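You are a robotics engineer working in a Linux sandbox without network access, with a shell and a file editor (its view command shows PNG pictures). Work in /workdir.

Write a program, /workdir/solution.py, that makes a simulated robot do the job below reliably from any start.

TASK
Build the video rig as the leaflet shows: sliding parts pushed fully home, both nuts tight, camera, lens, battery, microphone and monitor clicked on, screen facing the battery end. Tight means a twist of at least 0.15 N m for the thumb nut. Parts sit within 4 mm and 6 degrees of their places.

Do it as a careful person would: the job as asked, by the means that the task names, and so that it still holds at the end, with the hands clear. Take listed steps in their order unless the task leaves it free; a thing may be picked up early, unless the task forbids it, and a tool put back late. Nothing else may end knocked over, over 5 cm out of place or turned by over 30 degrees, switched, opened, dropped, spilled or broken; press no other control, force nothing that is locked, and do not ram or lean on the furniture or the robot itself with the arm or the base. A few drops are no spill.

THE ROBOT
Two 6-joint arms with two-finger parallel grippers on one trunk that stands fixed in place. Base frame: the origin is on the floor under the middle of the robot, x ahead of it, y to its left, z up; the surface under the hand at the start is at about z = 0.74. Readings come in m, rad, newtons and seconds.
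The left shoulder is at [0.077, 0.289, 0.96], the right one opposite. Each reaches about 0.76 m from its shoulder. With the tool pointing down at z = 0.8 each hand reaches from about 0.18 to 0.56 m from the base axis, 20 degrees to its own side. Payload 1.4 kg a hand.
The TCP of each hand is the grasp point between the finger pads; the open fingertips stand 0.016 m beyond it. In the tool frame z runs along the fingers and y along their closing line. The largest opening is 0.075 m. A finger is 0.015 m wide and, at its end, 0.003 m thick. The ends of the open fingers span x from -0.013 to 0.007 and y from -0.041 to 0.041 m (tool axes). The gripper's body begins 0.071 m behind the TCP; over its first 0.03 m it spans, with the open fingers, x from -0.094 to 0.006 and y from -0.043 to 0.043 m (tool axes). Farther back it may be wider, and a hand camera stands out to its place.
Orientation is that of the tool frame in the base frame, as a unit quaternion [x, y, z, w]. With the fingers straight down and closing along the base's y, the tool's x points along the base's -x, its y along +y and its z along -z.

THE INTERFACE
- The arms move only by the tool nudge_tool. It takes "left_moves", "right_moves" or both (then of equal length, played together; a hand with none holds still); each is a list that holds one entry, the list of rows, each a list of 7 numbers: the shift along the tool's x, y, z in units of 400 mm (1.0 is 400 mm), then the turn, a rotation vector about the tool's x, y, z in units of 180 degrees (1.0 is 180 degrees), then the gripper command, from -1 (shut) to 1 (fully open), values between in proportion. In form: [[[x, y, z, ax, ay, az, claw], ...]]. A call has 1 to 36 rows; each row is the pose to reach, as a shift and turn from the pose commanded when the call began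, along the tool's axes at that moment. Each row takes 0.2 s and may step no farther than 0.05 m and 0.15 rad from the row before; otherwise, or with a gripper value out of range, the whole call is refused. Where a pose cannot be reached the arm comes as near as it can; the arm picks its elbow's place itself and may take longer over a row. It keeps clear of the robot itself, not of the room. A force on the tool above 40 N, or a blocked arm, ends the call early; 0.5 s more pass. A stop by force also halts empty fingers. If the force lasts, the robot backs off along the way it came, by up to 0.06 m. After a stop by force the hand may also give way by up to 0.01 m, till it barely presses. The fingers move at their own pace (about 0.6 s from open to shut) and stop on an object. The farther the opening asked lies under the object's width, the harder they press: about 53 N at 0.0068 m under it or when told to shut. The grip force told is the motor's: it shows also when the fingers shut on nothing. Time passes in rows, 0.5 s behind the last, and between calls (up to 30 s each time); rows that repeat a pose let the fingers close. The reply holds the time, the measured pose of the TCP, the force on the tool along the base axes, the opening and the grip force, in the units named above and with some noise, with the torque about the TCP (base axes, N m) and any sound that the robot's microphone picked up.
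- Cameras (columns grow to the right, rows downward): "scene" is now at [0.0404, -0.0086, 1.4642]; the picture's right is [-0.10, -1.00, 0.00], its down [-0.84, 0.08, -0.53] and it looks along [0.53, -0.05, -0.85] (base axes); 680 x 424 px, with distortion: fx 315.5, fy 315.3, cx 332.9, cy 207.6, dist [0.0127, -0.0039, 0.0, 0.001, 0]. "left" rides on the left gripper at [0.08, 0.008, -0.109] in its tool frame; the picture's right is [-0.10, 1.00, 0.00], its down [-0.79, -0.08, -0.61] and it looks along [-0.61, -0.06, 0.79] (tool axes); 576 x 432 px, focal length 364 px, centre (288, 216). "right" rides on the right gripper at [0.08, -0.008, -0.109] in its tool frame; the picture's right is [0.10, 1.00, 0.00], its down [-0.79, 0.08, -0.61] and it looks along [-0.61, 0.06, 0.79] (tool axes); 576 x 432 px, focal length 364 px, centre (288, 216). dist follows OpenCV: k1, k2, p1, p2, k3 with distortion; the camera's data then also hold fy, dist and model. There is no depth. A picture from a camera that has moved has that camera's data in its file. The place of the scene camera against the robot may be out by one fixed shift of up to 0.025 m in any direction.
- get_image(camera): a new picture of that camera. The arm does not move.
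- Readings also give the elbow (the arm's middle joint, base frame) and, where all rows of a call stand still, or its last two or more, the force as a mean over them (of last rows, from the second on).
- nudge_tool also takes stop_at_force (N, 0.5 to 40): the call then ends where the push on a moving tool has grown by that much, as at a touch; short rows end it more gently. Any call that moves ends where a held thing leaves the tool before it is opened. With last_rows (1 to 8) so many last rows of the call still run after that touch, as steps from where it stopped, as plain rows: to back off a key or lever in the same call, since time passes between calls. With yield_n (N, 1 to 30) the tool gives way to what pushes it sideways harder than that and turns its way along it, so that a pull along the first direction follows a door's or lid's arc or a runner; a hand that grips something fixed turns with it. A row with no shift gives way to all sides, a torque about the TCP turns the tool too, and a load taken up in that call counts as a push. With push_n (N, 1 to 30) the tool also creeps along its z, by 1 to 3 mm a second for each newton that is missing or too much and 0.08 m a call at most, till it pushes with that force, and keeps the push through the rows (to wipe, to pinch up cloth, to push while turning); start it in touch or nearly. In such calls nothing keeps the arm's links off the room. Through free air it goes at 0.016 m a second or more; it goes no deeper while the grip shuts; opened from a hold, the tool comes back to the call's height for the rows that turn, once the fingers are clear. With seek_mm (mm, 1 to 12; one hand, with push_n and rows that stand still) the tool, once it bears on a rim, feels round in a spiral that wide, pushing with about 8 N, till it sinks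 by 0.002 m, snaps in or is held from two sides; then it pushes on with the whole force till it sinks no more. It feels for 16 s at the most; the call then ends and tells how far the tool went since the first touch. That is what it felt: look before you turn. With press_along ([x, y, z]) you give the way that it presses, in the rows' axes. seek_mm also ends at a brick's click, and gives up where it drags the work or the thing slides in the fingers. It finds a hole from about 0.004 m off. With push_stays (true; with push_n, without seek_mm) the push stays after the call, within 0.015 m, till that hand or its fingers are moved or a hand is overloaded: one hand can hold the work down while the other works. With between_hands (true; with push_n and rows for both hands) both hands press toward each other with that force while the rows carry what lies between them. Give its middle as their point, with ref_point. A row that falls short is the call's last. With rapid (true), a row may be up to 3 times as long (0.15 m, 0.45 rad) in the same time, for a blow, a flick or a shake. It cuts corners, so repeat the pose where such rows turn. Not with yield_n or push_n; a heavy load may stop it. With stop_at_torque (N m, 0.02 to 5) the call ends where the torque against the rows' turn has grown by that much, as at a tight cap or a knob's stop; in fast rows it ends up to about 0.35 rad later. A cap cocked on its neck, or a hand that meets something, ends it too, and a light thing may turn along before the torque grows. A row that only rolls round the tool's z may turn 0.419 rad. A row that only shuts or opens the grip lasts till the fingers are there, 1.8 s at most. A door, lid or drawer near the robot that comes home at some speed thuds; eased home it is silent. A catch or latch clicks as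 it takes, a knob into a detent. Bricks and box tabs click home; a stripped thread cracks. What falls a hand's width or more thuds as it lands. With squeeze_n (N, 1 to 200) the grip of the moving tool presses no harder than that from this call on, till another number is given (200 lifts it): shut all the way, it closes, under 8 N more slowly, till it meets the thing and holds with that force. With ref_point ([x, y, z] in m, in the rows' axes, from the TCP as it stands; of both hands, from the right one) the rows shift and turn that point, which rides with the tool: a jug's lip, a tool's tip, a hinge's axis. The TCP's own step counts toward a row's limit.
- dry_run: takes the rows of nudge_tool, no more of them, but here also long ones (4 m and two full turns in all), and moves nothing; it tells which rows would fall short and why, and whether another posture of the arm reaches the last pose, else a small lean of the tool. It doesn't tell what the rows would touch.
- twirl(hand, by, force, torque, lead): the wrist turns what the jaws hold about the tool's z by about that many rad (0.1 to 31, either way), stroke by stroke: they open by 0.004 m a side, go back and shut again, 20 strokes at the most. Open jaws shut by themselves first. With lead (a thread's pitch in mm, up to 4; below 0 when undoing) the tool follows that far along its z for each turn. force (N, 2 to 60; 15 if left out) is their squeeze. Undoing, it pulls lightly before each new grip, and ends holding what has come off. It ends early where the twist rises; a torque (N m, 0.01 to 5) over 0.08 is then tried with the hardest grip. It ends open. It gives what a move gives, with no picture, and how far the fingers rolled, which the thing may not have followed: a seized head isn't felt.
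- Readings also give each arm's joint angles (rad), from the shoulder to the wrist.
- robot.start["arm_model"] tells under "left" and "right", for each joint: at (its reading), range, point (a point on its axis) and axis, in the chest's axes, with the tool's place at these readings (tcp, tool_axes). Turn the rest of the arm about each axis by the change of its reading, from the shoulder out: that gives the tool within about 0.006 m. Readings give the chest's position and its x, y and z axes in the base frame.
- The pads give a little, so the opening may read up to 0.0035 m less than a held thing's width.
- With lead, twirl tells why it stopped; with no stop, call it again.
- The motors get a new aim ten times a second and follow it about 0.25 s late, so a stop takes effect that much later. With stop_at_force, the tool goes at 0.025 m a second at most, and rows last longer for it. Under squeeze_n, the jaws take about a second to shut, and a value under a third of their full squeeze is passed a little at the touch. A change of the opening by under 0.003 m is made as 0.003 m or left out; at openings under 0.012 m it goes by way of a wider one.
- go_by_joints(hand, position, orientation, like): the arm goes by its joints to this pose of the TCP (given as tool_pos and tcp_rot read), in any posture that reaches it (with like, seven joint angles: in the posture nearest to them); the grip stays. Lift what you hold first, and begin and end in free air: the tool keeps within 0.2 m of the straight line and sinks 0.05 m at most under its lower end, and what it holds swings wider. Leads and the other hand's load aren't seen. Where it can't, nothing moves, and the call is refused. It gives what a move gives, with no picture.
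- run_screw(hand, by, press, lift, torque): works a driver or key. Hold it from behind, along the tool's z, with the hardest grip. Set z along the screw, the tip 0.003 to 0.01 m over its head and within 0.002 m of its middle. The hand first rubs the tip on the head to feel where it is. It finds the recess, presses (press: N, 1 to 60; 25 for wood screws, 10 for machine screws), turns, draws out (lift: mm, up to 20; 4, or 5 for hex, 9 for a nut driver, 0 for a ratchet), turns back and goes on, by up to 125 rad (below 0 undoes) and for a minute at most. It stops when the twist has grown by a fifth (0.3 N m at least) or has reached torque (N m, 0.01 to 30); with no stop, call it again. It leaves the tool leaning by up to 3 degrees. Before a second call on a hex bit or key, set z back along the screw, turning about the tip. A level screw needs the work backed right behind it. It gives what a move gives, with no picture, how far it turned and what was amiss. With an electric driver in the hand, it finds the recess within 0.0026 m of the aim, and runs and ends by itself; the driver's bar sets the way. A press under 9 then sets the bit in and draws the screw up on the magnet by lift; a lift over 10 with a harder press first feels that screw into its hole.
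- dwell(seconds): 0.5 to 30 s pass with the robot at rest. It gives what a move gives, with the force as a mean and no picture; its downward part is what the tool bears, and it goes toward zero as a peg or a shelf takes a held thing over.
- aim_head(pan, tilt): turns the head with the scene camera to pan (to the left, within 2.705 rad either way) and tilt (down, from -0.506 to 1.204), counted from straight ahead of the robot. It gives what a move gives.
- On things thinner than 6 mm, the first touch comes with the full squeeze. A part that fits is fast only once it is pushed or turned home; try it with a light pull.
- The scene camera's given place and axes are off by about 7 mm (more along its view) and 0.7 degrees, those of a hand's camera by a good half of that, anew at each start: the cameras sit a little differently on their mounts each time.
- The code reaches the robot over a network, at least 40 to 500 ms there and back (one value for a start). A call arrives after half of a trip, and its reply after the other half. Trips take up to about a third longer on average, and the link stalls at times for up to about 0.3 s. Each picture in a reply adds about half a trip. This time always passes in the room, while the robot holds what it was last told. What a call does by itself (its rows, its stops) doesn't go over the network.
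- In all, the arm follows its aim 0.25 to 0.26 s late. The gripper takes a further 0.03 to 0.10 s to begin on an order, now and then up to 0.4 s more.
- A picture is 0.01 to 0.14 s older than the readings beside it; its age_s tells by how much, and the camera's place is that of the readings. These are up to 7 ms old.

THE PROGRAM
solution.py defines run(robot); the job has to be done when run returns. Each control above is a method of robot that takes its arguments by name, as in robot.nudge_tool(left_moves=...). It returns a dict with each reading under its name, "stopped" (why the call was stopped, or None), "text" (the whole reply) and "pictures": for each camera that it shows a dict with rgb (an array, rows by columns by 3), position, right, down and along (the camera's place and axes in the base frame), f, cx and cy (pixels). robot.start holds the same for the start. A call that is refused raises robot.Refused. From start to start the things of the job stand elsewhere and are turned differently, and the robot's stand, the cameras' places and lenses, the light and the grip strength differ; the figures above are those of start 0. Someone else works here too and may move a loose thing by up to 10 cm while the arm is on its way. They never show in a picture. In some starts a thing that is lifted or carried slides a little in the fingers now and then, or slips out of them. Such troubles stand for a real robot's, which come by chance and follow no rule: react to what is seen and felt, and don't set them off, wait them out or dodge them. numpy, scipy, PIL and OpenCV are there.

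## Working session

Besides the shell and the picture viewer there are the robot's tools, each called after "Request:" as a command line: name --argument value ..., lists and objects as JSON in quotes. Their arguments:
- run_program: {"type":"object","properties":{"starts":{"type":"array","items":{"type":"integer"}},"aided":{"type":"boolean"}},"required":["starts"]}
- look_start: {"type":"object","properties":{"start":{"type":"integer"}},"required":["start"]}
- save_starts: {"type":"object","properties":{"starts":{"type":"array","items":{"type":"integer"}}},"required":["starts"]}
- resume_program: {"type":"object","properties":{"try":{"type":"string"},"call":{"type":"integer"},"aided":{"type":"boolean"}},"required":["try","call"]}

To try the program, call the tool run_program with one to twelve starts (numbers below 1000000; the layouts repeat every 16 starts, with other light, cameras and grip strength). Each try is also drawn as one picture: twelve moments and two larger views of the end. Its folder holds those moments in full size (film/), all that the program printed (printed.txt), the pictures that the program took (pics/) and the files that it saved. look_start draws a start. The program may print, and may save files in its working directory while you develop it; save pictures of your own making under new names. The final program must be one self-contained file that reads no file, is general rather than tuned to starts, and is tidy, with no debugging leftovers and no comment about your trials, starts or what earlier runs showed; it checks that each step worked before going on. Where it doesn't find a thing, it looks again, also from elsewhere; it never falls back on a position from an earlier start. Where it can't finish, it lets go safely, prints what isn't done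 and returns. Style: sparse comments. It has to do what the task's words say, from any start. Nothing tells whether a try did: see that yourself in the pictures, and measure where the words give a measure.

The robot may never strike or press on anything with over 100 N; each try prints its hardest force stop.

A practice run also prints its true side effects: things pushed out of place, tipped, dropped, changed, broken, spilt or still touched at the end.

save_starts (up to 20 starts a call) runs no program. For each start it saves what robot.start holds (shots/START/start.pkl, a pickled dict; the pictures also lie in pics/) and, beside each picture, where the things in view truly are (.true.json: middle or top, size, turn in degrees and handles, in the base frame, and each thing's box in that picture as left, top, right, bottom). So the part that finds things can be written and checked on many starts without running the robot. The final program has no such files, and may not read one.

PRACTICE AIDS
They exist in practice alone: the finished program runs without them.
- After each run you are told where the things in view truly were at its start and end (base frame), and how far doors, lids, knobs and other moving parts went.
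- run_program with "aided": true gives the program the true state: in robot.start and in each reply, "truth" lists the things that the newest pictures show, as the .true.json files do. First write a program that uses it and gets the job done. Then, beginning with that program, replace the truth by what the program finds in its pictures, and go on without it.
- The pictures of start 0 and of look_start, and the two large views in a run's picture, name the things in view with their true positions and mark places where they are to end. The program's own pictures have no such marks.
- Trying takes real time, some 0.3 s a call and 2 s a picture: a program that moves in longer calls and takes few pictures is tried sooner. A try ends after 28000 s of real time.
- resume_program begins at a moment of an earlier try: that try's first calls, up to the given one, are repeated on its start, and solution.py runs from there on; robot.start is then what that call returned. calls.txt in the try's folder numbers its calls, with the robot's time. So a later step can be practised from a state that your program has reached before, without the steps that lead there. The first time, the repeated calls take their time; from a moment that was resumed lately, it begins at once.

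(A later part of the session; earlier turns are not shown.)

Request:
run_program --starts '[120,121,122,123,124,125,126,127,128,129,130,131]'

```text
start 120: the program ran to its end; ended at 3146 s after 1294 calls; force stops 1, the hardest at 40 N; side effects: none; picture: runs/055_start120/film.png
truly, at the start (base frame, m): rig base middle [0.452, 0.09, 0.769], turned 0.0 degrees; support rod middle [0.252, 0.33, 0.759], turned -173.0 degrees; support rod middle [0.302, 0.336, 0.759], turned -173.0 degrees; focus unit middle [0.421, -0.07, 0.774], turned 110.0 degrees; matte box middle [0.384, 0.302, 0.794], turned -156.0 degrees; filter frame middle [0.52, 0.449, 0.795], turned -88.0 degrees; top plate middle [0.413, -0.281, 0.749], turned -108.0 degrees; box camera middle [0.567, -0.247, 0.769], turned 165.0 degrees; camera lens middle [0.316, 0.04, 0.77], turned -167.0 degrees; rig battery middle [0.299, -0.186, 0.756], turned -150.0 degrees; thumb nut middle [0.338, 0.169, 0.748], turned 118.0 degrees; thumb nut middle [0.257, 0.155, 0.748], turned 108.0 degrees; camera microphone middle [0.557, -0.093, 0.755], turned -68.0 degrees; camera monitor middle [0.349, -0.489, 0.752], turned -109.0 degrees; lens rest middle [0.317, 0.044, 0.746], turned -76.0 degrees; rod rest middle [0.277, 0.333, 0.749], turned -83.0 degrees
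truly, at the end (base frame, m): rig base middle [0.446, -0.054, 0.769], turned -43.0 degrees; support rod middle [0.343, 0.0, 0.771], turned -30.0 degrees; focus unit middle [0.37, -0.003, 0.792], turned -43.0 degrees; matte box middle [0.32, 0.064, 0.811], turned -44.0 degrees; top plate middle [0.422, -0.033, 0.866], turned -43.0 degrees; box camera middle [0.422, -0.032, 0.831], turned -43.0 degrees; rig battery middle [0.477, -0.083, 0.817], turned 137.0 degrees; thumb nut middle [0.441, -0.049, 0.874], turned -40.0 degrees; camera monitor middle [0.472, -0.08, 0.9], turned -43.0 degrees; rod rest middle [0.277, 0.333, 0.749], turned -83.0 degrees; filter rest middle [0.52, 0.446, 0.755], turned -89.0 degrees
Trying again: the right arm stopped in row 5 (right hand): the held thing left the tool; the commanded pose is now the measured one.
The camera has fallen.
The matte has slid in the fingers.
Trying again: the left arm stopped in row 3 (left hand): the force on the tool passed its limit at 40 N (the readings are from after the stop); the commanded pose is now the measured one.
The filter has slid in the fingers.
The rig is built.

start 121: the program ran to its end; ended at 2827 s after 1197 calls; force stops 0; side effects: none; picture: runs/055_start121/film.png
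truly, at the start (base frame, m): rig base middle [0.409, -0.037, 0.769], turned -111.0 degrees; support rod middle [0.308, 0.387, 0.759], turned -160.0 degrees; support rod middle [0.356, 0.404, 0.759], turned -160.0 degrees; focus unit middle [0.492, 0.134, 0.774], turned 129.0 degrees; matte box middle [0.698, 0.367, 0.794], turned -152.0 degrees; filter frame middle [0.453, 0.334, 0.795], turned -80.0 degrees; top plate middle [0.501, -0.251, 0.749], turned 178.0 degrees; box camera middle [0.274, -0.262, 0.769], turned 60.0 degrees; camera lens middle [0.365, 0.131, 0.77], turned 173.0 degrees; rig battery middle [0.516, -0.419, 0.756], turned -120.0 degrees; thumb nut middle [0.358, 0.239, 0.748], turned 160.0 degrees; thumb nut middle [0.586, -0.191, 0.748], turned 83.0 degrees; camera microphone middle [0.578, -0.041, 0.755], turned -100.0 degrees; camera monitor middle [0.408, -0.374, 0.752], turned 21.0 degrees; rod rest middle [0.332, 0.395, 0.749], turned -70.0 degrees; filter rest middle [0.453, 0.334, 0.755], turned -80.0 degrees
truly, at the end (base frame, m): rig base middle [0.365, -0.12, 0.769], turned -62.0 degrees; support rod middle [0.286, -0.034, 0.771], turned -62.0 degrees; focus unit middle [0.31, -0.046, 0.792], turned -62.0 degrees; matte box middle [0.285, 0.033, 0.811], turned -63.0 degrees; filter frame middle [0.291, 0.023, 0.837], turned 117.0 degrees; top plate middle [0.35, -0.092, 0.866], turned -63.0 degrees; box camera middle [0.35, -0.091, 0.831], turned -63.0 degrees; camera lens middle [0.314, -0.022, 0.827], turned -153.0 degrees; rig battery middle [0.385, -0.158, 0.817], turned -62.0 degrees; thumb nut middle [0.338, -0.069, 0.874], turned 102.0 degrees; camera microphone middle [0.315, -0.022, 0.891], turned -63.0 degrees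; camera monitor middle [0.381, -0.152, 0.9], turned -63.0 degrees; rod rest middle [0.332, 0.396, 0.749], turned -70.0 degrees; filter rest middle [0.453, 0.334, 0.755], turned -80.0 degrees
Trying again: the grip on the matte failed.
Trying again: the left arm stopped in row 5 (left hand): the held thing left the tool; the commanded pose is now the measured one.
The matte has fallen.
The matte has slid in the fingers.
Trying again: the battery does not go on.
Trying again: the nut is not where it was.
The mic has slid in the fingers.
The rig is built.

start 122: the program ran to its end; ended at 3038 s after 1174 calls; force stops 0; side effects: none; picture: runs/055_start122/film.png
truly, at the start (base frame, m): rig base middle [0.377, -0.079, 0.769], turned 19.0 degrees; support rod middle [0.355, 0.291, 0.759], turned -179.0 degrees; support rod middle [0.405, 0.291, 0.759], turned -179.0 degrees; focus unit middle [0.592, 0.191, 0.774], turned -177.0 degrees; matte box middle [0.509, 0.29, 0.794], turned 5.0 degrees; filter frame middle [0.437, 0.467, 0.795], turned -76.0 degrees; top plate middle [0.311, -0.283, 0.749], turned 68.0 degrees; box camera middle [0.5, -0.244, 0.769], turned 96.0 degrees; camera lens middle [0.392, 0.119, 0.77], turned 175.0 degrees; rig battery middle [0.577, -0.388, 0.756], turned 61.0 degrees; thumb nut middle [0.58, 0.069, 0.748], turned 98.0 degrees; thumb nut middle [0.596, 0.016, 0.748], turned 120.0 degrees; camera microphone middle [0.59, -0.157, 0.755], turned -94.0 degrees; camera monitor middle [0.341, -0.475, 0.752], turned 138.0 degrees; rod rest middle [0.38, 0.291, 0.749], turned -89.0 degrees; filter rest middle [0.437, 0.467, 0.755], turned -76.0 degrees
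truly, at the end (base frame, m): rig base middle [0.334, -0.141, 0.769], turned -67.0 degrees; support rod middle [0.263, -0.048, 0.771], turned -63.0 degrees; support rod middle [0.318, -0.024, 0.771], turned -63.0 degrees; focus unit middle [0.285, -0.061, 0.792], turned -67.0 degrees; matte box middle [0.267, 0.019, 0.811], turned -67.0 degrees; filter frame middle [0.272, 0.009, 0.837], turned 113.0 degrees; top plate middle [0.322, -0.111, 0.866], turned -67.0 degrees; box camera middle [0.322, -0.111, 0.831], turned -68.0 degrees; camera lens middle [0.292, -0.039, 0.827], turned -158.0 degrees; rig battery middle [0.351, -0.18, 0.817], turned -67.0 degrees; thumb nut middle [0.312, -0.088, 0.874], turned 1.0 degrees; thumb nut middle [0.331, -0.134, 0.874], turned 136.0 degrees; camera microphone middle [0.292, -0.04, 0.891], turned -67.0 degrees; camera monitor middle [0.563, -0.395, 0.752], turned -155.0 degrees; filter rest middle [0.437, 0.466, 0.755], turned -77.0 degrees; rod rest middle [0.38, 0.291, 0.749], turned -89.0 degrees
The focus has slid in the fingers.
Trying again: the right arm stopped in row 7 (right hand): the held thing left the tool; the commanded pose is now the measured one.
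The camera has fallen.
Trying again: the battery is not where it was.
Trying again: the right arm stopped in row 6 (right hand): the held thing left the tool; the commanded pose is now the measured one.
The plate has fallen.
Trying again: the right arm stopped in row 22 (right hand): the held thing left the tool; the commanded pose is now the measured one.
The monitor has fallen.
Trying again: there is no way to take the monitor.
Trying again: there is no way to take the monitor.
Trying again: there is no way to take the monitor.
Trying again: there is no way to take the monitor.
Trying again: there is no way to take the monitor.
Trying again: there is no way to take the monitor.
Trying again: there is no way to take the monitor.
Trying again: there is no way to take the monitor.
Trying again: there is no way to take the monitor.
Trying again: there is no way to take the monitor.
Trying again: there is no way to take the monitor.
Stopped: there is no way to take the monitor.
Not done: monitor

start 123: the program ran to its end; ended at 1021 s after 430 calls; force stops 0; side effects: none; picture: runs/055_start123/film.png
truly, at the start (base frame, m): rig base middle [0.3, -0.111, 0.769], turned 76.0 degrees; support rod middle [0.221, 0.311, 0.759], turned 169.0 degrees; support rod middle [0.27, 0.302, 0.759], turned 169.0 degrees; focus unit middle [0.481, 0.134, 0.774], turned 103.0 degrees; matte box middle [0.645, 0.269, 0.794], turned 164.0 degrees; filter frame middle [0.506, 0.434, 0.795], turned -58.0 degrees; top plate middle [0.449, -0.464, 0.749], turned 157.0 degrees; box camera middle [0.25, -0.27, 0.784], turned -90.0 degrees; camera lens middle [0.252, 0.109, 0.77], turned 142.0 degrees; rig battery middle [0.452, -0.313, 0.756], turned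 66.0 degrees; thumb nut middle [0.388, 0.024, 0.748], turned -110.0 degrees; camera microphone middle [0.49, -0.115, 0.755], turned 94.0 degrees; camera monitor middle [0.256, -0.396, 0.752], turned 34.0 degrees; rod rest middle [0.245, 0.306, 0.749], turned -101.0 degrees; filter rest middle [0.506, 0.434, 0.755], turned -58.0 degrees
truly, at the end (base frame, m): rig base middle [0.348, -0.084, 0.769], turned -122.0 degrees; support rod middle [0.382, 0.028, 0.771], turned -118.0 degrees; support rod middle [0.433, -0.004, 0.771], turned -116.0 degrees; focus unit middle [0.37, 0.196, 0.761], turned -40.0 degrees; matte box middle [0.645, 0.269, 0.794], turned 164.0 degrees; filter frame middle [0.506, 0.434, 0.795], turned -58.0 degrees; top plate middle [0.449, -0.464, 0.749], turned 157.0 degrees; box camera middle [0.25, -0.27, 0.784], turned -90.0 degrees; camera lens middle [0.252, 0.109, 0.77], turned 142.0 degrees; rig battery middle [0.452, -0.313, 0.756], turned 66.0 degrees; thumb nut middle [0.235, -0.511, 0.748], turned 46.0 degrees; camera microphone middle [0.49, -0.115, 0.755], turned 94.0 degrees; camera monitor middle [0.256, -0.396, 0.752], turned 34.0 degrees; rod rest middle [0.245, 0.307, 0.749], turned -100.0 degrees; filter rest middle [0.506, 0.434, 0.755], turned -58.0 degrees
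Trying again: the left arm stopped in row 25 (left hand): the held thing left the tool; the commanded pose is now the measured one.
The focus has fallen.
Trying again: there is no way to take the focus.
Trying again: there is no way to take the focus.
Trying again: there is no way to take the focus.
Trying again: there is no way to take the focus.
Trying again: there is no way to take the focus.
Trying again: there is no way to take the focus.
Trying again: there is no way to take the focus.
Trying again: there is no way to take the focus.
Trying again: there is no way to take the focus.
Trying again: there is no way to take the focus.
Trying again: there is no way to take the focus.
Stopped: there is no way to take the focus.
Not done: focus, camera, lens, matte, battery, filter, plate, nut, nut, mic, monitor

start 124: the program ran to its end; ended at 2589 s after 1100 calls; force stops 0; side effects: none; picture: runs/055_start124/film.png
truly, at the start (base frame, m): rig base middle [0.492, -0.105, 0.769], turned -45.0 degrees; support rod middle [0.25, 0.216, 0.759], turned -174.0 degrees; support rod middle [0.3, 0.221, 0.759], turned -174.0 degrees; focus unit middle [0.435, 0.246, 0.774], turned -144.0 degrees; matte box middle [0.418, 0.092, 0.794], turned 165.0 degrees; filter frame middle [0.47, 0.384, 0.795], turned -66.0 degrees; top plate middle [0.52, -0.282, 0.749], turned 8.0 degrees; box camera middle [0.357, -0.334, 0.769], turned 99.0 degrees; camera lens middle [0.291, -0.031, 0.77], turned 154.0 degrees; rig battery middle [0.323, -0.477, 0.756], turned 174.0 degrees; thumb nut middle [0.25, -0.173, 0.748], turned -13.0 degrees; thumb nut middle [0.41, -0.448, 0.748], turned -156.0 degrees; camera microphone middle [0.538, -0.534,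 0.755], turned 44.0 degrees; camera monitor middle [0.49, -0.385, 0.752], turned -111.0 degrees; lens rest middle [0.294, -0.028, 0.746], turned -115.0 degrees; rod rest middle [0.275, 0.218, 0.749], turned -84.0 degrees
truly, at the end (base frame, m): rig base middle [0.399, -0.087, 0.769], turned -102.0 degrees; support rod middle [0.393, 0.03, 0.771], turned -97.0 degrees; support rod middle [0.452, 0.017, 0.771], turned -97.0 degrees; focus unit middle [0.404, 0.005, 0.792], turned -102.0 degrees; matte box middle [0.435, 0.082, 0.811], turned -102.0 degrees; filter frame middle [0.432, 0.07, 0.837], turned -102.0 degrees; top plate middle [0.405, -0.055, 0.866], turned -103.0 degrees; box camera middle [0.405, -0.055, 0.831], turned -103.0 degrees; camera lens middle [0.423, 0.021, 0.827], turned 167.0 degrees; rig battery middle [0.39, -0.128, 0.817], turned 77.0 degrees; thumb nut middle [0.411, -0.031, 0.874], turned -23.0 degrees; thumb nut middle [0.4, -0.079, 0.874], turned -143.0 degrees; camera microphone middle [0.422, 0.02, 0.891], turned -103.0 degrees; camera monitor middle [0.39, -0.122, 0.9], turned -103.0 degrees; rod rest middle [0.274, 0.219, 0.749], turned -84.0 degrees; filter rest middle [0.471, 0.382, 0.755], turned -67.0 degrees
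The rig is built.

start 125: the program ran to its end; ended at 3054 s after 1200 calls; force stops 0; side effects: none; picture: runs/055_start125/film.png
truly, at the start (base frame, m): rig base middle [0.43, 0.081, 0.769], turned 23.0 degrees; support rod middle [0.296, 0.298, 0.759], turned -178.0 degrees; support rod middle [0.346, 0.3, 0.759], turned -178.0 degrees; focus unit middle [0.473, 0.343, 0.774], turned -115.0 degrees; matte box middle [0.599, 0.439, 0.794], turned -32.0 degrees; filter frame middle [0.429, 0.461, 0.795], turned -95.0 degrees; top plate middle [0.52, -0.275, 0.749], turned -1.0 degrees; box camera middle [0.273, -0.41, 0.769], turned 175.0 degrees; camera lens middle [0.273, 0.137, 0.77], turned 171.0 degrees; rig battery middle [0.382, -0.366, 0.756], turned 173.0 degrees; thumb nut middle [0.561, 0.044, 0.748], turned -102.0 degrees; thumb nut middle [0.236, -0.094, 0.748], turned 140.0 degrees; camera microphone middle [0.584, -0.085, 0.755], turned 117.0 degrees; camera monitor middle [0.624, -0.416, 0.752], turned -173.0 degrees; filter rest middle [0.429, 0.461, 0.755], turned -95.0 degrees; rod rest middle [0.321, 0.299, 0.749], turned -88.0 degrees
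truly, at the end (base frame, m): rig base middle [0.378, -0.094, 0.769], turned -99.0 degrees; support rod middle [0.367, 0.022, 0.771], turned -95.0 degrees; support rod middle [0.426, 0.013, 0.771], turned -96.0 degrees; focus unit middle [0.378, -0.001, 0.792], turned -99.0 degrees; matte box middle [0.406, 0.077, 0.811], turned -100.0 degrees; filter frame middle [0.405, 0.066, 0.837], turned -100.0 degrees; top plate middle [0.383, -0.062, 0.866], turned -100.0 degrees; box camera middle [0.383, -0.062, 0.831], turned -100.0 degrees; camera lens middle [0.396, 0.015, 0.827], turned 170.0 degrees; rig battery middle [0.371, -0.136, 0.817], turned -99.0 degrees; thumb nut middle [0.379, -0.086, 0.874], turned 124.0 degrees; thumb nut middle [0.387, -0.037, 0.874], turned 157.0 degrees; camera microphone middle [0.396, 0.014, 0.891], turned -100.0 degrees; camera monitor middle [0.371, -0.129, 0.9], turned -100.0 degrees; filter rest middle [0.429, 0.46, 0.755], turned -95.0 degrees; rod rest middle [0.321, 0.299, 0.749], turned -88.0 degrees
Trying again: the plate is not where it was.
The monitor has slid in the fingers.
The rig is built.

start 126: the program ran to its end; ended at 970 s after 441 calls; force stops 0; side effects: none; picture: runs/055_start126/film.png
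truly, at the start (base frame, m): rig base middle [0.387, 0.085, 0.769], turned -89.0 degrees; support rod middle [0.213, 0.307, 0.759], turned 173.0 degrees; support rod middle [0.263, 0.301, 0.759], turned 173.0 degrees; focus unit middle [0.464, 0.247, 0.774], turned 106.0 degrees; matte box middle [0.533, 0.127, 0.794], turned -159.0 degrees; filter frame middle [0.418, 0.384, 0.795], turned -77.0 degrees; top plate middle [0.536, -0.036, 0.749], turned -82.0 degrees; box camera middle [0.308, -0.418, 0.769], turned 48.0 degrees; rig battery middle [0.285, -0.065, 0.756], turned -161.0 degrees; camera microphone middle [0.416, -0.194, 0.755], turned 39.0 degrees; camera monitor middle [0.283, -0.265, 0.752], turned 2.0 degrees; rod rest middle [0.238, 0.304, 0.749], turned -97.0 degrees; filter rest middle [0.418, 0.384, 0.755], turned -77.0 degrees; leaflet middle [0.704, -0.033, 0.873], turned -94.0 degrees
truly, at the end (base frame, m): rig base middle [0.359, 0.01, 0.769], turned -95.0 degrees; support rod middle [0.34, 0.125, 0.771], turned -99.0 degrees; support rod middle [0.4, 0.119, 0.771], turned -91.0 degrees; focus unit middle [0.353, 0.102, 0.792], turned -95.0 degrees; matte box middle [0.533, 0.127, 0.794], turned -159.0 degrees; filter frame middle [0.418, 0.384, 0.795], turned -77.0 degrees; top plate middle [0.536, -0.036, 0.749], turned -82.0 degrees; box camera middle [0.362, 0.042, 0.831], turned -95.0 degrees; camera lens middle [0.194, 0.047, 0.77], turned -179.0 degrees; rig battery middle [0.197, -0.042, 0.756], turned -158.0 degrees; camera microphone middle [0.416, -0.194, 0.755], turned 39.0 degrees; camera monitor middle [0.283, -0.265, 0.752], turned 2.0 degrees; rod rest middle [0.238, 0.304, 0.749], turned -96.0 degrees; filter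 rest middle [0.418, 0.384, 0.755], turned -77.0 degrees
Trying again: the battery is not where it was.
Trying again: there is no way to take the lens.
Trying again: there is no way to take the lens.
Trying again: the left arm would meet the robot's body.
Trying again: the right arm would meet the robot's body.
Trying again: the right arm would meet the robot's body.
Trying again: the right arm would meet the robot's body.
Trying again: the right arm would meet the robot's body.
Trying again: the right arm would meet the robot's body.
Trying again: the right arm would meet the robot's body.
Trying again: the right arm would meet the robot's body.
Trying again: the right arm would meet the robot's body.
Trying again: the right arm would meet the robot's body.
Stopped: the right arm would meet the robot's body.
Not done: lens, matte, battery, filter, plate, nut, nut, mic, monitor

start 127: the program ran to its end; ended at 2904 s after 1093 calls; force stops 0; side effects: none; picture: runs/055_start127/film.png
truly, at the start (base frame, m): rig base middle [0.445, 0.122, 0.769], turned 162.0 degrees; support rod middle [0.241, 0.459, 0.759], turned -173.0 degrees; support rod middle [0.291, 0.464, 0.759], turned -173.0 degrees; focus unit middle [0.414, 0.335, 0.774], turned -40.0 degrees; matte box middle [0.555, 0.33, 0.794], turned -171.0 degrees; filter frame middle [0.417, 0.459, 0.795], turned -125.0 degrees; top plate middle [0.412, -0.238, 0.749], turned 179.0 degrees; box camera middle [0.217, -0.305, 0.769], turned 95.0 degrees; camera lens middle [0.274, 0.11, 0.77], turned -150.0 degrees; rig battery middle [0.255, -0.135, 0.756], turned -57.0 degrees; thumb nut middle [0.51, -0.026, 0.748], turned 169.0 degrees; camera microphone middle [0.366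, -0.381, 0.755], turned -106.0 degrees; camera monitor middle [0.537, -0.096, 0.752], turned -93.0 degrees; rod rest middle [0.266, 0.461, 0.749], turned -83.0 degrees; filter rest middle [0.417, 0.459, 0.755], turned -125.0 degrees; lens rest middle [0.274, 0.114, 0.746], turned -60.0 degrees
truly, at the end (base frame, m): rig base middle [0.365, -0.006, 0.769], turned -121.0 degrees; support rod middle [0.449, 0.074, 0.771], turned -123.0 degrees; support rod middle [0.398, 0.106, 0.771], turned -121.0 degrees; focus unit middle [0.4, 0.079, 0.792], turned -121.0 degrees; matte box middle [0.455, 0.142, 0.811], turned -122.0 degrees; filter frame middle [0.448, 0.131, 0.837], turned -122.0 degrees; top plate middle [0.381, 0.021, 0.866], turned -121.0 degrees; box camera middle [0.382, 0.022, 0.831], turned -121.0 degrees; camera lens middle [0.422, 0.088, 0.827], turned 149.0 degrees; rig battery middle [0.343, -0.042, 0.817], turned 58.0 degrees; camera microphone middle [0.421, 0.087, 0.891], turned -121.0 degrees; camera monitor middle [0.346, -0.038, 0.9], turned -121.0 degrees; filter rest middle [0.415, 0.457, 0.755], turned -126.0 degrees
The camera has slid in the fingers.
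The rig is built.

start 128: the program ran to its end; ended at 3337 s after 1463 calls; force stops 0; side effects: none; picture: runs/055_start128/film.png
truly, at the start (base frame, m): rig base middle [0.541, 0.092, 0.769], turned -150.0 degrees; support rod middle [0.411, 0.327, 0.759], turned 162.0 degrees; support rod middle [0.459, 0.312, 0.759], turned 162.0 degrees; focus unit middle [0.622, 0.274, 0.774], turned -104.0 degrees; matte box middle [0.588, 0.398, 0.794], turned -81.0 degrees; filter frame middle [0.669, 0.473, 0.795], turned -90.0 degrees; top plate middle [0.655, -0.251, 0.749], turned 36.0 degrees; box camera middle [0.356, -0.018, 0.769], turned 102.0 degrees; camera lens middle [0.366, 0.14, 0.77], turned -179.0 degrees; rig battery middle [0.457, -0.438, 0.756], turned 93.0 degrees; thumb nut middle [0.365, -0.353, 0.748], turned -66.0 degrees; thumb nut middle [0.66, -0.045, 0.748], turned -89.0 degrees; camera microphone middle [0.463, -0.151, 0.755], turned -177.0 degrees; camera monitor middle [0.626, -0.456, 0.752], turned 35.0 degrees; rod rest middle [0.435, 0.319, 0.749], turned -108.0 degrees; lens rest middle [0.367, 0.144, 0.746], turned -88.0 degrees
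truly, at the end (base frame, m): rig base middle [0.419, -0.088, 0.769], turned -79.0 degrees; support rod middle [0.368, 0.017, 0.771], turned -83.0 degrees; support rod middle [0.427, 0.028, 0.771], turned -76.0 degrees; focus unit middle [0.387, -0.001, 0.792], turned -79.0 degrees; matte box middle [0.386, 0.081, 0.811], turned -79.0 degrees; filter frame middle [0.389, 0.07, 0.837], turned -79.0 degrees; top plate middle [0.412, -0.057, 0.866], turned -79.0 degrees; box camera middle [0.412, -0.056, 0.831], turned -79.0 degrees; camera lens middle [0.398, 0.02, 0.827], turned -169.0 degrees; camera microphone middle [0.398, 0.019, 0.891], turned -79.0 degrees; rod rest middle [0.435, 0.319, 0.749], turned -108.0 degrees
Trying again: the hand does not get to the camera.
Trying again: the rod is not where it was.
The camera has slid in the fingers.
Trying again: the focus is not where it was.
The rig is built.

start 129: the program ran to its end; ended at 2281 s after 1009 calls; force stops 3, the hardest at 43 N; side effects: none; picture: runs/055_start129/film.png
truly, at the start (base frame, m): rig base middle [0.358, -0.113, 0.769], turned 98.0 degrees; support rod middle [0.239, 0.262, 0.759], turned -179.0 degrees; focus unit middle [0.394, 0.102, 0.774], turned -24.0 degrees; matte box middle [0.499, 0.137, 0.794], turned -26.0 degrees; filter frame middle [0.399, 0.359, 0.795], turned -96.0 degrees; top plate middle [0.514, -0.177, 0.749], turned -121.0 degrees; box camera middle [0.349, -0.407, 0.769], turned 2.0 degrees; camera lens middle [0.231, 0.055, 0.77], turned 168.0 degrees; rig battery middle [0.479, -0.363, 0.756], turned 160.0 degrees; thumb nut middle [0.418, 0.273, 0.748], turned 108.0 degrees; camera microphone middle [0.608, -0.469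, 0.755], turned -30.0 degrees; camera monitor middle [0.291, -0.282, 0.752], turned 163.0 degrees; lens rest middle [0.234, 0.059, 0.746], turned -101.0 degrees; rod rest middle [0.214, 0.262, 0.749], turned -89.0 degrees; filter rest middle [0.399, 0.359, 0.755], turned -96.0 degrees
truly, at the end (base frame, m): rig base middle [0.468, 0.222, 0.805], turned -18.0 degrees; support rod middle [0.332, 0.275, 0.799], turned 50.0 degrees; support rod middle [0.349, 0.244, 0.852], turned 67.0 degrees; focus unit middle [0.367, 0.236, 0.799], turned -18.0 degrees; matte box middle [0.225, 0.256, 0.822], turned -18.0 degrees; filter frame middle [0.212, 0.183, 0.788], turned -18.0 degrees; camera lens middle [0.344, 0.205, 0.798], turned -119.0 degrees; camera microphone middle [0.608, -0.469, 0.755], turned -30.0 degrees; camera monitor middle [0.291, -0.282, 0.752], turned 163.0 degrees; rod rest middle [0.18, 0.33, 0.749], turned -84.0 degrees; filter rest middle [0.325, 0.28, 0.755], turned -69.0 degrees
The rod has slid in the fingers.
Trying again: the left arm cannot reach.
Trying again: the left arm stopped in row 5 (left hand): the force on the tool passed its limit at 40 N (the readings are from after the stop); the commanded pose is now the measured one.
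Trying again: the left arm stopped in row 6 (left hand): the arm was blocked (hand on something outside); the commanded pose is now the measured one.
Trying again: the nut does not get down.
Trying again: the left arm stopped in row 12 (left hand): the arm was blocked (hand on something outside); the commanded pose is now the measured one.
The nut has slid in the fingers.
The nut has slid in the fingers.
Trying again: the left arm stopped in row 3 (left hand): the force on the tool passed its limit at 43 N (the readings are from after the stop); the commanded pose is now the measured one.
Trying again: the left arm stopped in row 25 (left hand): the held thing left the tool; the commanded pose is now the measured one.
The nut has fallen.
Trying again: the nut is not where it was.
Stopped: the nut is nowhere to be seen.
Not done: nut, nut, mic, monitor

start 130: the program ran to its end; ended at 2891 s after 1227 calls; force stops 0; side effects: none; picture: runs/055_start130/film.png
truly, at the start (base frame, m): rig base middle [0.49, 0.093, 0.769], turned -130.0 degrees; support rod middle [0.275, 0.323, 0.759], turned -155.0 degrees; support rod middle [0.32, 0.344, 0.759], turned -155.0 degrees; focus unit middle [0.449, 0.269, 0.774], turned -91.0 degrees; matte box middle [0.595, 0.301, 0.794], turned 150.0 degrees; filter frame middle [0.44, 0.43, 0.795], turned -118.0 degrees; top plate middle [0.676, -0.383, 0.749], turned 118.0 degrees; box camera middle [0.402, -0.247, 0.769], turned -26.0 degrees; camera lens middle [0.29, -0.008, 0.77], turned -172.0 degrees; rig battery middle [0.271, -0.273, 0.756], turned -86.0 degrees; thumb nut middle [0.529, -0.071, 0.748], turned 35.0 degrees; camera microphone middle [0.319, -0.437, 0.755], turned 170.0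 degrees; camera monitor middle [0.377, -0.124, 0.752], turned 9.0 degrees; lens rest middle [0.291, -0.004, 0.746], turned -82.0 degrees; rod rest middle [0.298, 0.334, 0.749], turned -65.0 degrees
truly, at the end (base frame, m): rig base middle [0.421, -0.083, 0.769], turned -91.0 degrees; support rod middle [0.452, 0.03, 0.771], turned -95.0 degrees; support rod middle [0.392, 0.03, 0.771], turned -94.0 degrees; focus unit middle [0.407, 0.009, 0.792], turned -91.0 degrees; matte box middle [0.423, 0.09, 0.811], turned -91.0 degrees; filter frame middle [0.423, 0.079, 0.837], turned -91.0 degrees; top plate middle [0.421, -0.05, 0.866], turned -93.0 degrees; box camera middle [0.421, -0.05, 0.831], turned -91.0 degrees; camera lens middle [0.423, 0.028, 0.827], turned 179.0 degrees; rig battery middle [0.42, -0.125, 0.817], turned -91.0 degrees; thumb nut middle [0.422, -0.025, 0.874], turned 171.0 degrees; camera microphone middle [0.425, 0.027, 0.891], turned -92.0 degrees; camera monitor middle [0.417, -0.118, 0.9], turned -93.0 degrees; rod rest middle [0.298, 0.334, 0.749], turned -65.0 degrees; filter rest middle [0.439, 0.43, 0.755], turned -118.0 degrees
Trying again: the right arm stopped in row 13 (right hand): the held thing left the tool; the commanded pose is now the measured one.
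The monitor has fallen.
Trying again: the left arm stopped in row 6 (left hand): the held thing left the tool; the commanded pose is now the measured one.
The matte has fallen.
Trying again: the battery is not where it was.
The battery has slid in the fingers.
The mic has slid in the fingers.
Trying again: the right arm cannot reach.
The rig is built.

start 131: the program ran to its end; ended at 2907 s after 1293 calls; force stops 0; side effects: none; picture: runs/055_start131/film.png
truly, at the start (base frame, m): rig base middle [0.435, 0.081, 0.769], turned 74.0 degrees; support rod middle [0.335, 0.45, 0.759], turned 150.0 degrees; support rod middle [0.378, 0.426, 0.759], turned 150.0 degrees; focus unit middle [0.583, 0.056, 0.774], turned 172.0 degrees; matte box middle [0.569, 0.339, 0.794], turned -78.0 degrees; filter frame middle [0.505, 0.494, 0.795], turned -60.0 degrees; top plate middle [0.4, -0.187, 0.749], turned -93.0 degrees; box camera middle [0.283, -0.02, 0.769], turned 174.0 degrees; camera lens middle [0.267, 0.161, 0.77], turned -168.0 degrees; rig battery middle [0.272, -0.252, 0.756], turned -134.0 degrees; thumb nut middle [0.607, 0.229, 0.748], turned 142.0 degrees; camera microphone middle [0.658, -0.128, 0.755], turned -3.0 degrees; camera monitor middle [0.521, -0.258, 0.752], turned 139.0 degrees; rod rest middle [0.356, 0.438, 0.749], turned -120.0 degrees; filter rest middle [0.505, 0.494, 0.755], turned -60.0 degrees; lens rest middle [0.268, 0.165, 0.746], turned -78.0 degrees
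truly, at the end (base frame, m): rig base middle [0.364, -0.061, 0.769], turned -122.0 degrees; support rod middle [0.399, 0.05, 0.771], turned -117.0 degrees; support rod middle [0.45, 0.018, 0.771], turned -105.0 degrees; focus unit middle [0.4, 0.024, 0.792], turned -122.0 degrees; matte box middle [0.457, 0.086, 0.811], turned -123.0 degrees; filter frame middle [0.45, 0.075, 0.837], turned -123.0 degrees; top plate middle [0.382, -0.033, 0.866], turned -122.0 degrees; box camera middle [0.382, -0.034, 0.831], turned -122.0 degrees; camera lens middle [0.423, 0.033, 0.827], turned 148.0 degrees; rig battery middle [0.342, -0.097, 0.817], turned -122.0 degrees; camera microphone middle [0.423, 0.033, 0.891], turned -123.0 degrees; camera monitor middle [0.346, -0.091, 0.9], turned -122.0 degrees; rod rest middle [0.357, 0.438, 0.749], turned -120.0 degrees; filter rest middle [0.505, 0.494, 0.755], turned -60.0 degrees; lens rest middle [0.268, 0.165, 0.746], turned -78.0 degrees
Trying again: the right arm stopped in row 6 (right hand): the held thing left the tool; the commanded pose is now the measured one.
The battery has fallen.
The rig is built.
```

```bash
cd /workdir; ls; ls dev; wc -l dev/*.py | tail -50; ls -d */ ; ls runs 2>/dev/null | tail -20
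```

```text
bak
dev
pics
runs
shots
solution.py
start0
tmp
__pycache__
arm.py
batch.sh
bsum.py
build.py
clicks.py
colstat.py
crops.py
data.py
detect.py
dettest.py
droptest.py
ed.py
entry.py
explore.py
fin.py
gen.py
geom.py
grasps.py
ground.py
hand.py
handview.py
harness.py
job.py
kin.py
kinfit.py
kinfit0.py
make.py
models.py
mont.py
motion.py
nut.py
nutsum.py
p.sh
perchtest.py
perchtest2.py
pic.py
pickviews.py
plan.py
plantest.py
replay.py
room.py
sdata.py
shapes.py
sitetest.py
skills.py
space.py
st.sh
stub.py
survtest.py
t1.py
t2.py
t3.py
topv.py
topview.py
tr.py
truths16.pkl
vision.py
where.py
why.py
why2.py
world.py
    24 dev/dettest.py
    20 dev/droptest.py
     4 dev/ed.py
    17 dev/entry.py
    69 dev/explore.py
    17 dev/fin.py
    33 dev/gen.py
    57 dev/geom.py
   177 dev/grasps.py
   163 dev/ground.py
    80 dev/hand.py
    16 dev/handview.py
    67 dev/harness.py
   316 dev/job.py
   155 dev/kin.py
    37 dev/kinfit.py
    12 dev/kinfit0.py
    63 dev/make.py
    48 dev/models.py
    16 dev/mont.py
   172 dev/motion.py
    12 dev/nut.py
    18 dev/nutsum.py
    20 dev/perchtest.py
    17 dev/perchtest2.py
     8 dev/pic.py
    30 dev/pickviews.py
   221 dev/plan.py
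    37 dev/plantest.py
    31 dev/replay.py
    16 dev/room.py
    35 dev/sdata.py
    50 dev/shapes.py
    35 dev/sitetest.py
   233 dev/skills.py
    70 dev/space.py
    56 dev/stub.py
    27 dev/survtest.py
     9 dev/t1.py
    25 dev/t2.py
    11 dev/t3.py
    15 dev/topv.py
    21 dev/topview.py
    18 dev/tr.py
   379 dev/vision.py
    15 dev/where.py
    12 dev/why.py
    55 dev/why2.py
   351 dev/world.py
  4182 total
bak/
dev/
pics/
runs/
shots/
start0/
tmp/
053_start84
053_start88
053_start89
053_start90
053_start93
054_start84
054_start88
054_start89
055_start120
055_start121
055_start122
055_start123
055_start124
055_start125
055_start126
055_start127
055_start128
055_start129
055_start130
055_start131
```

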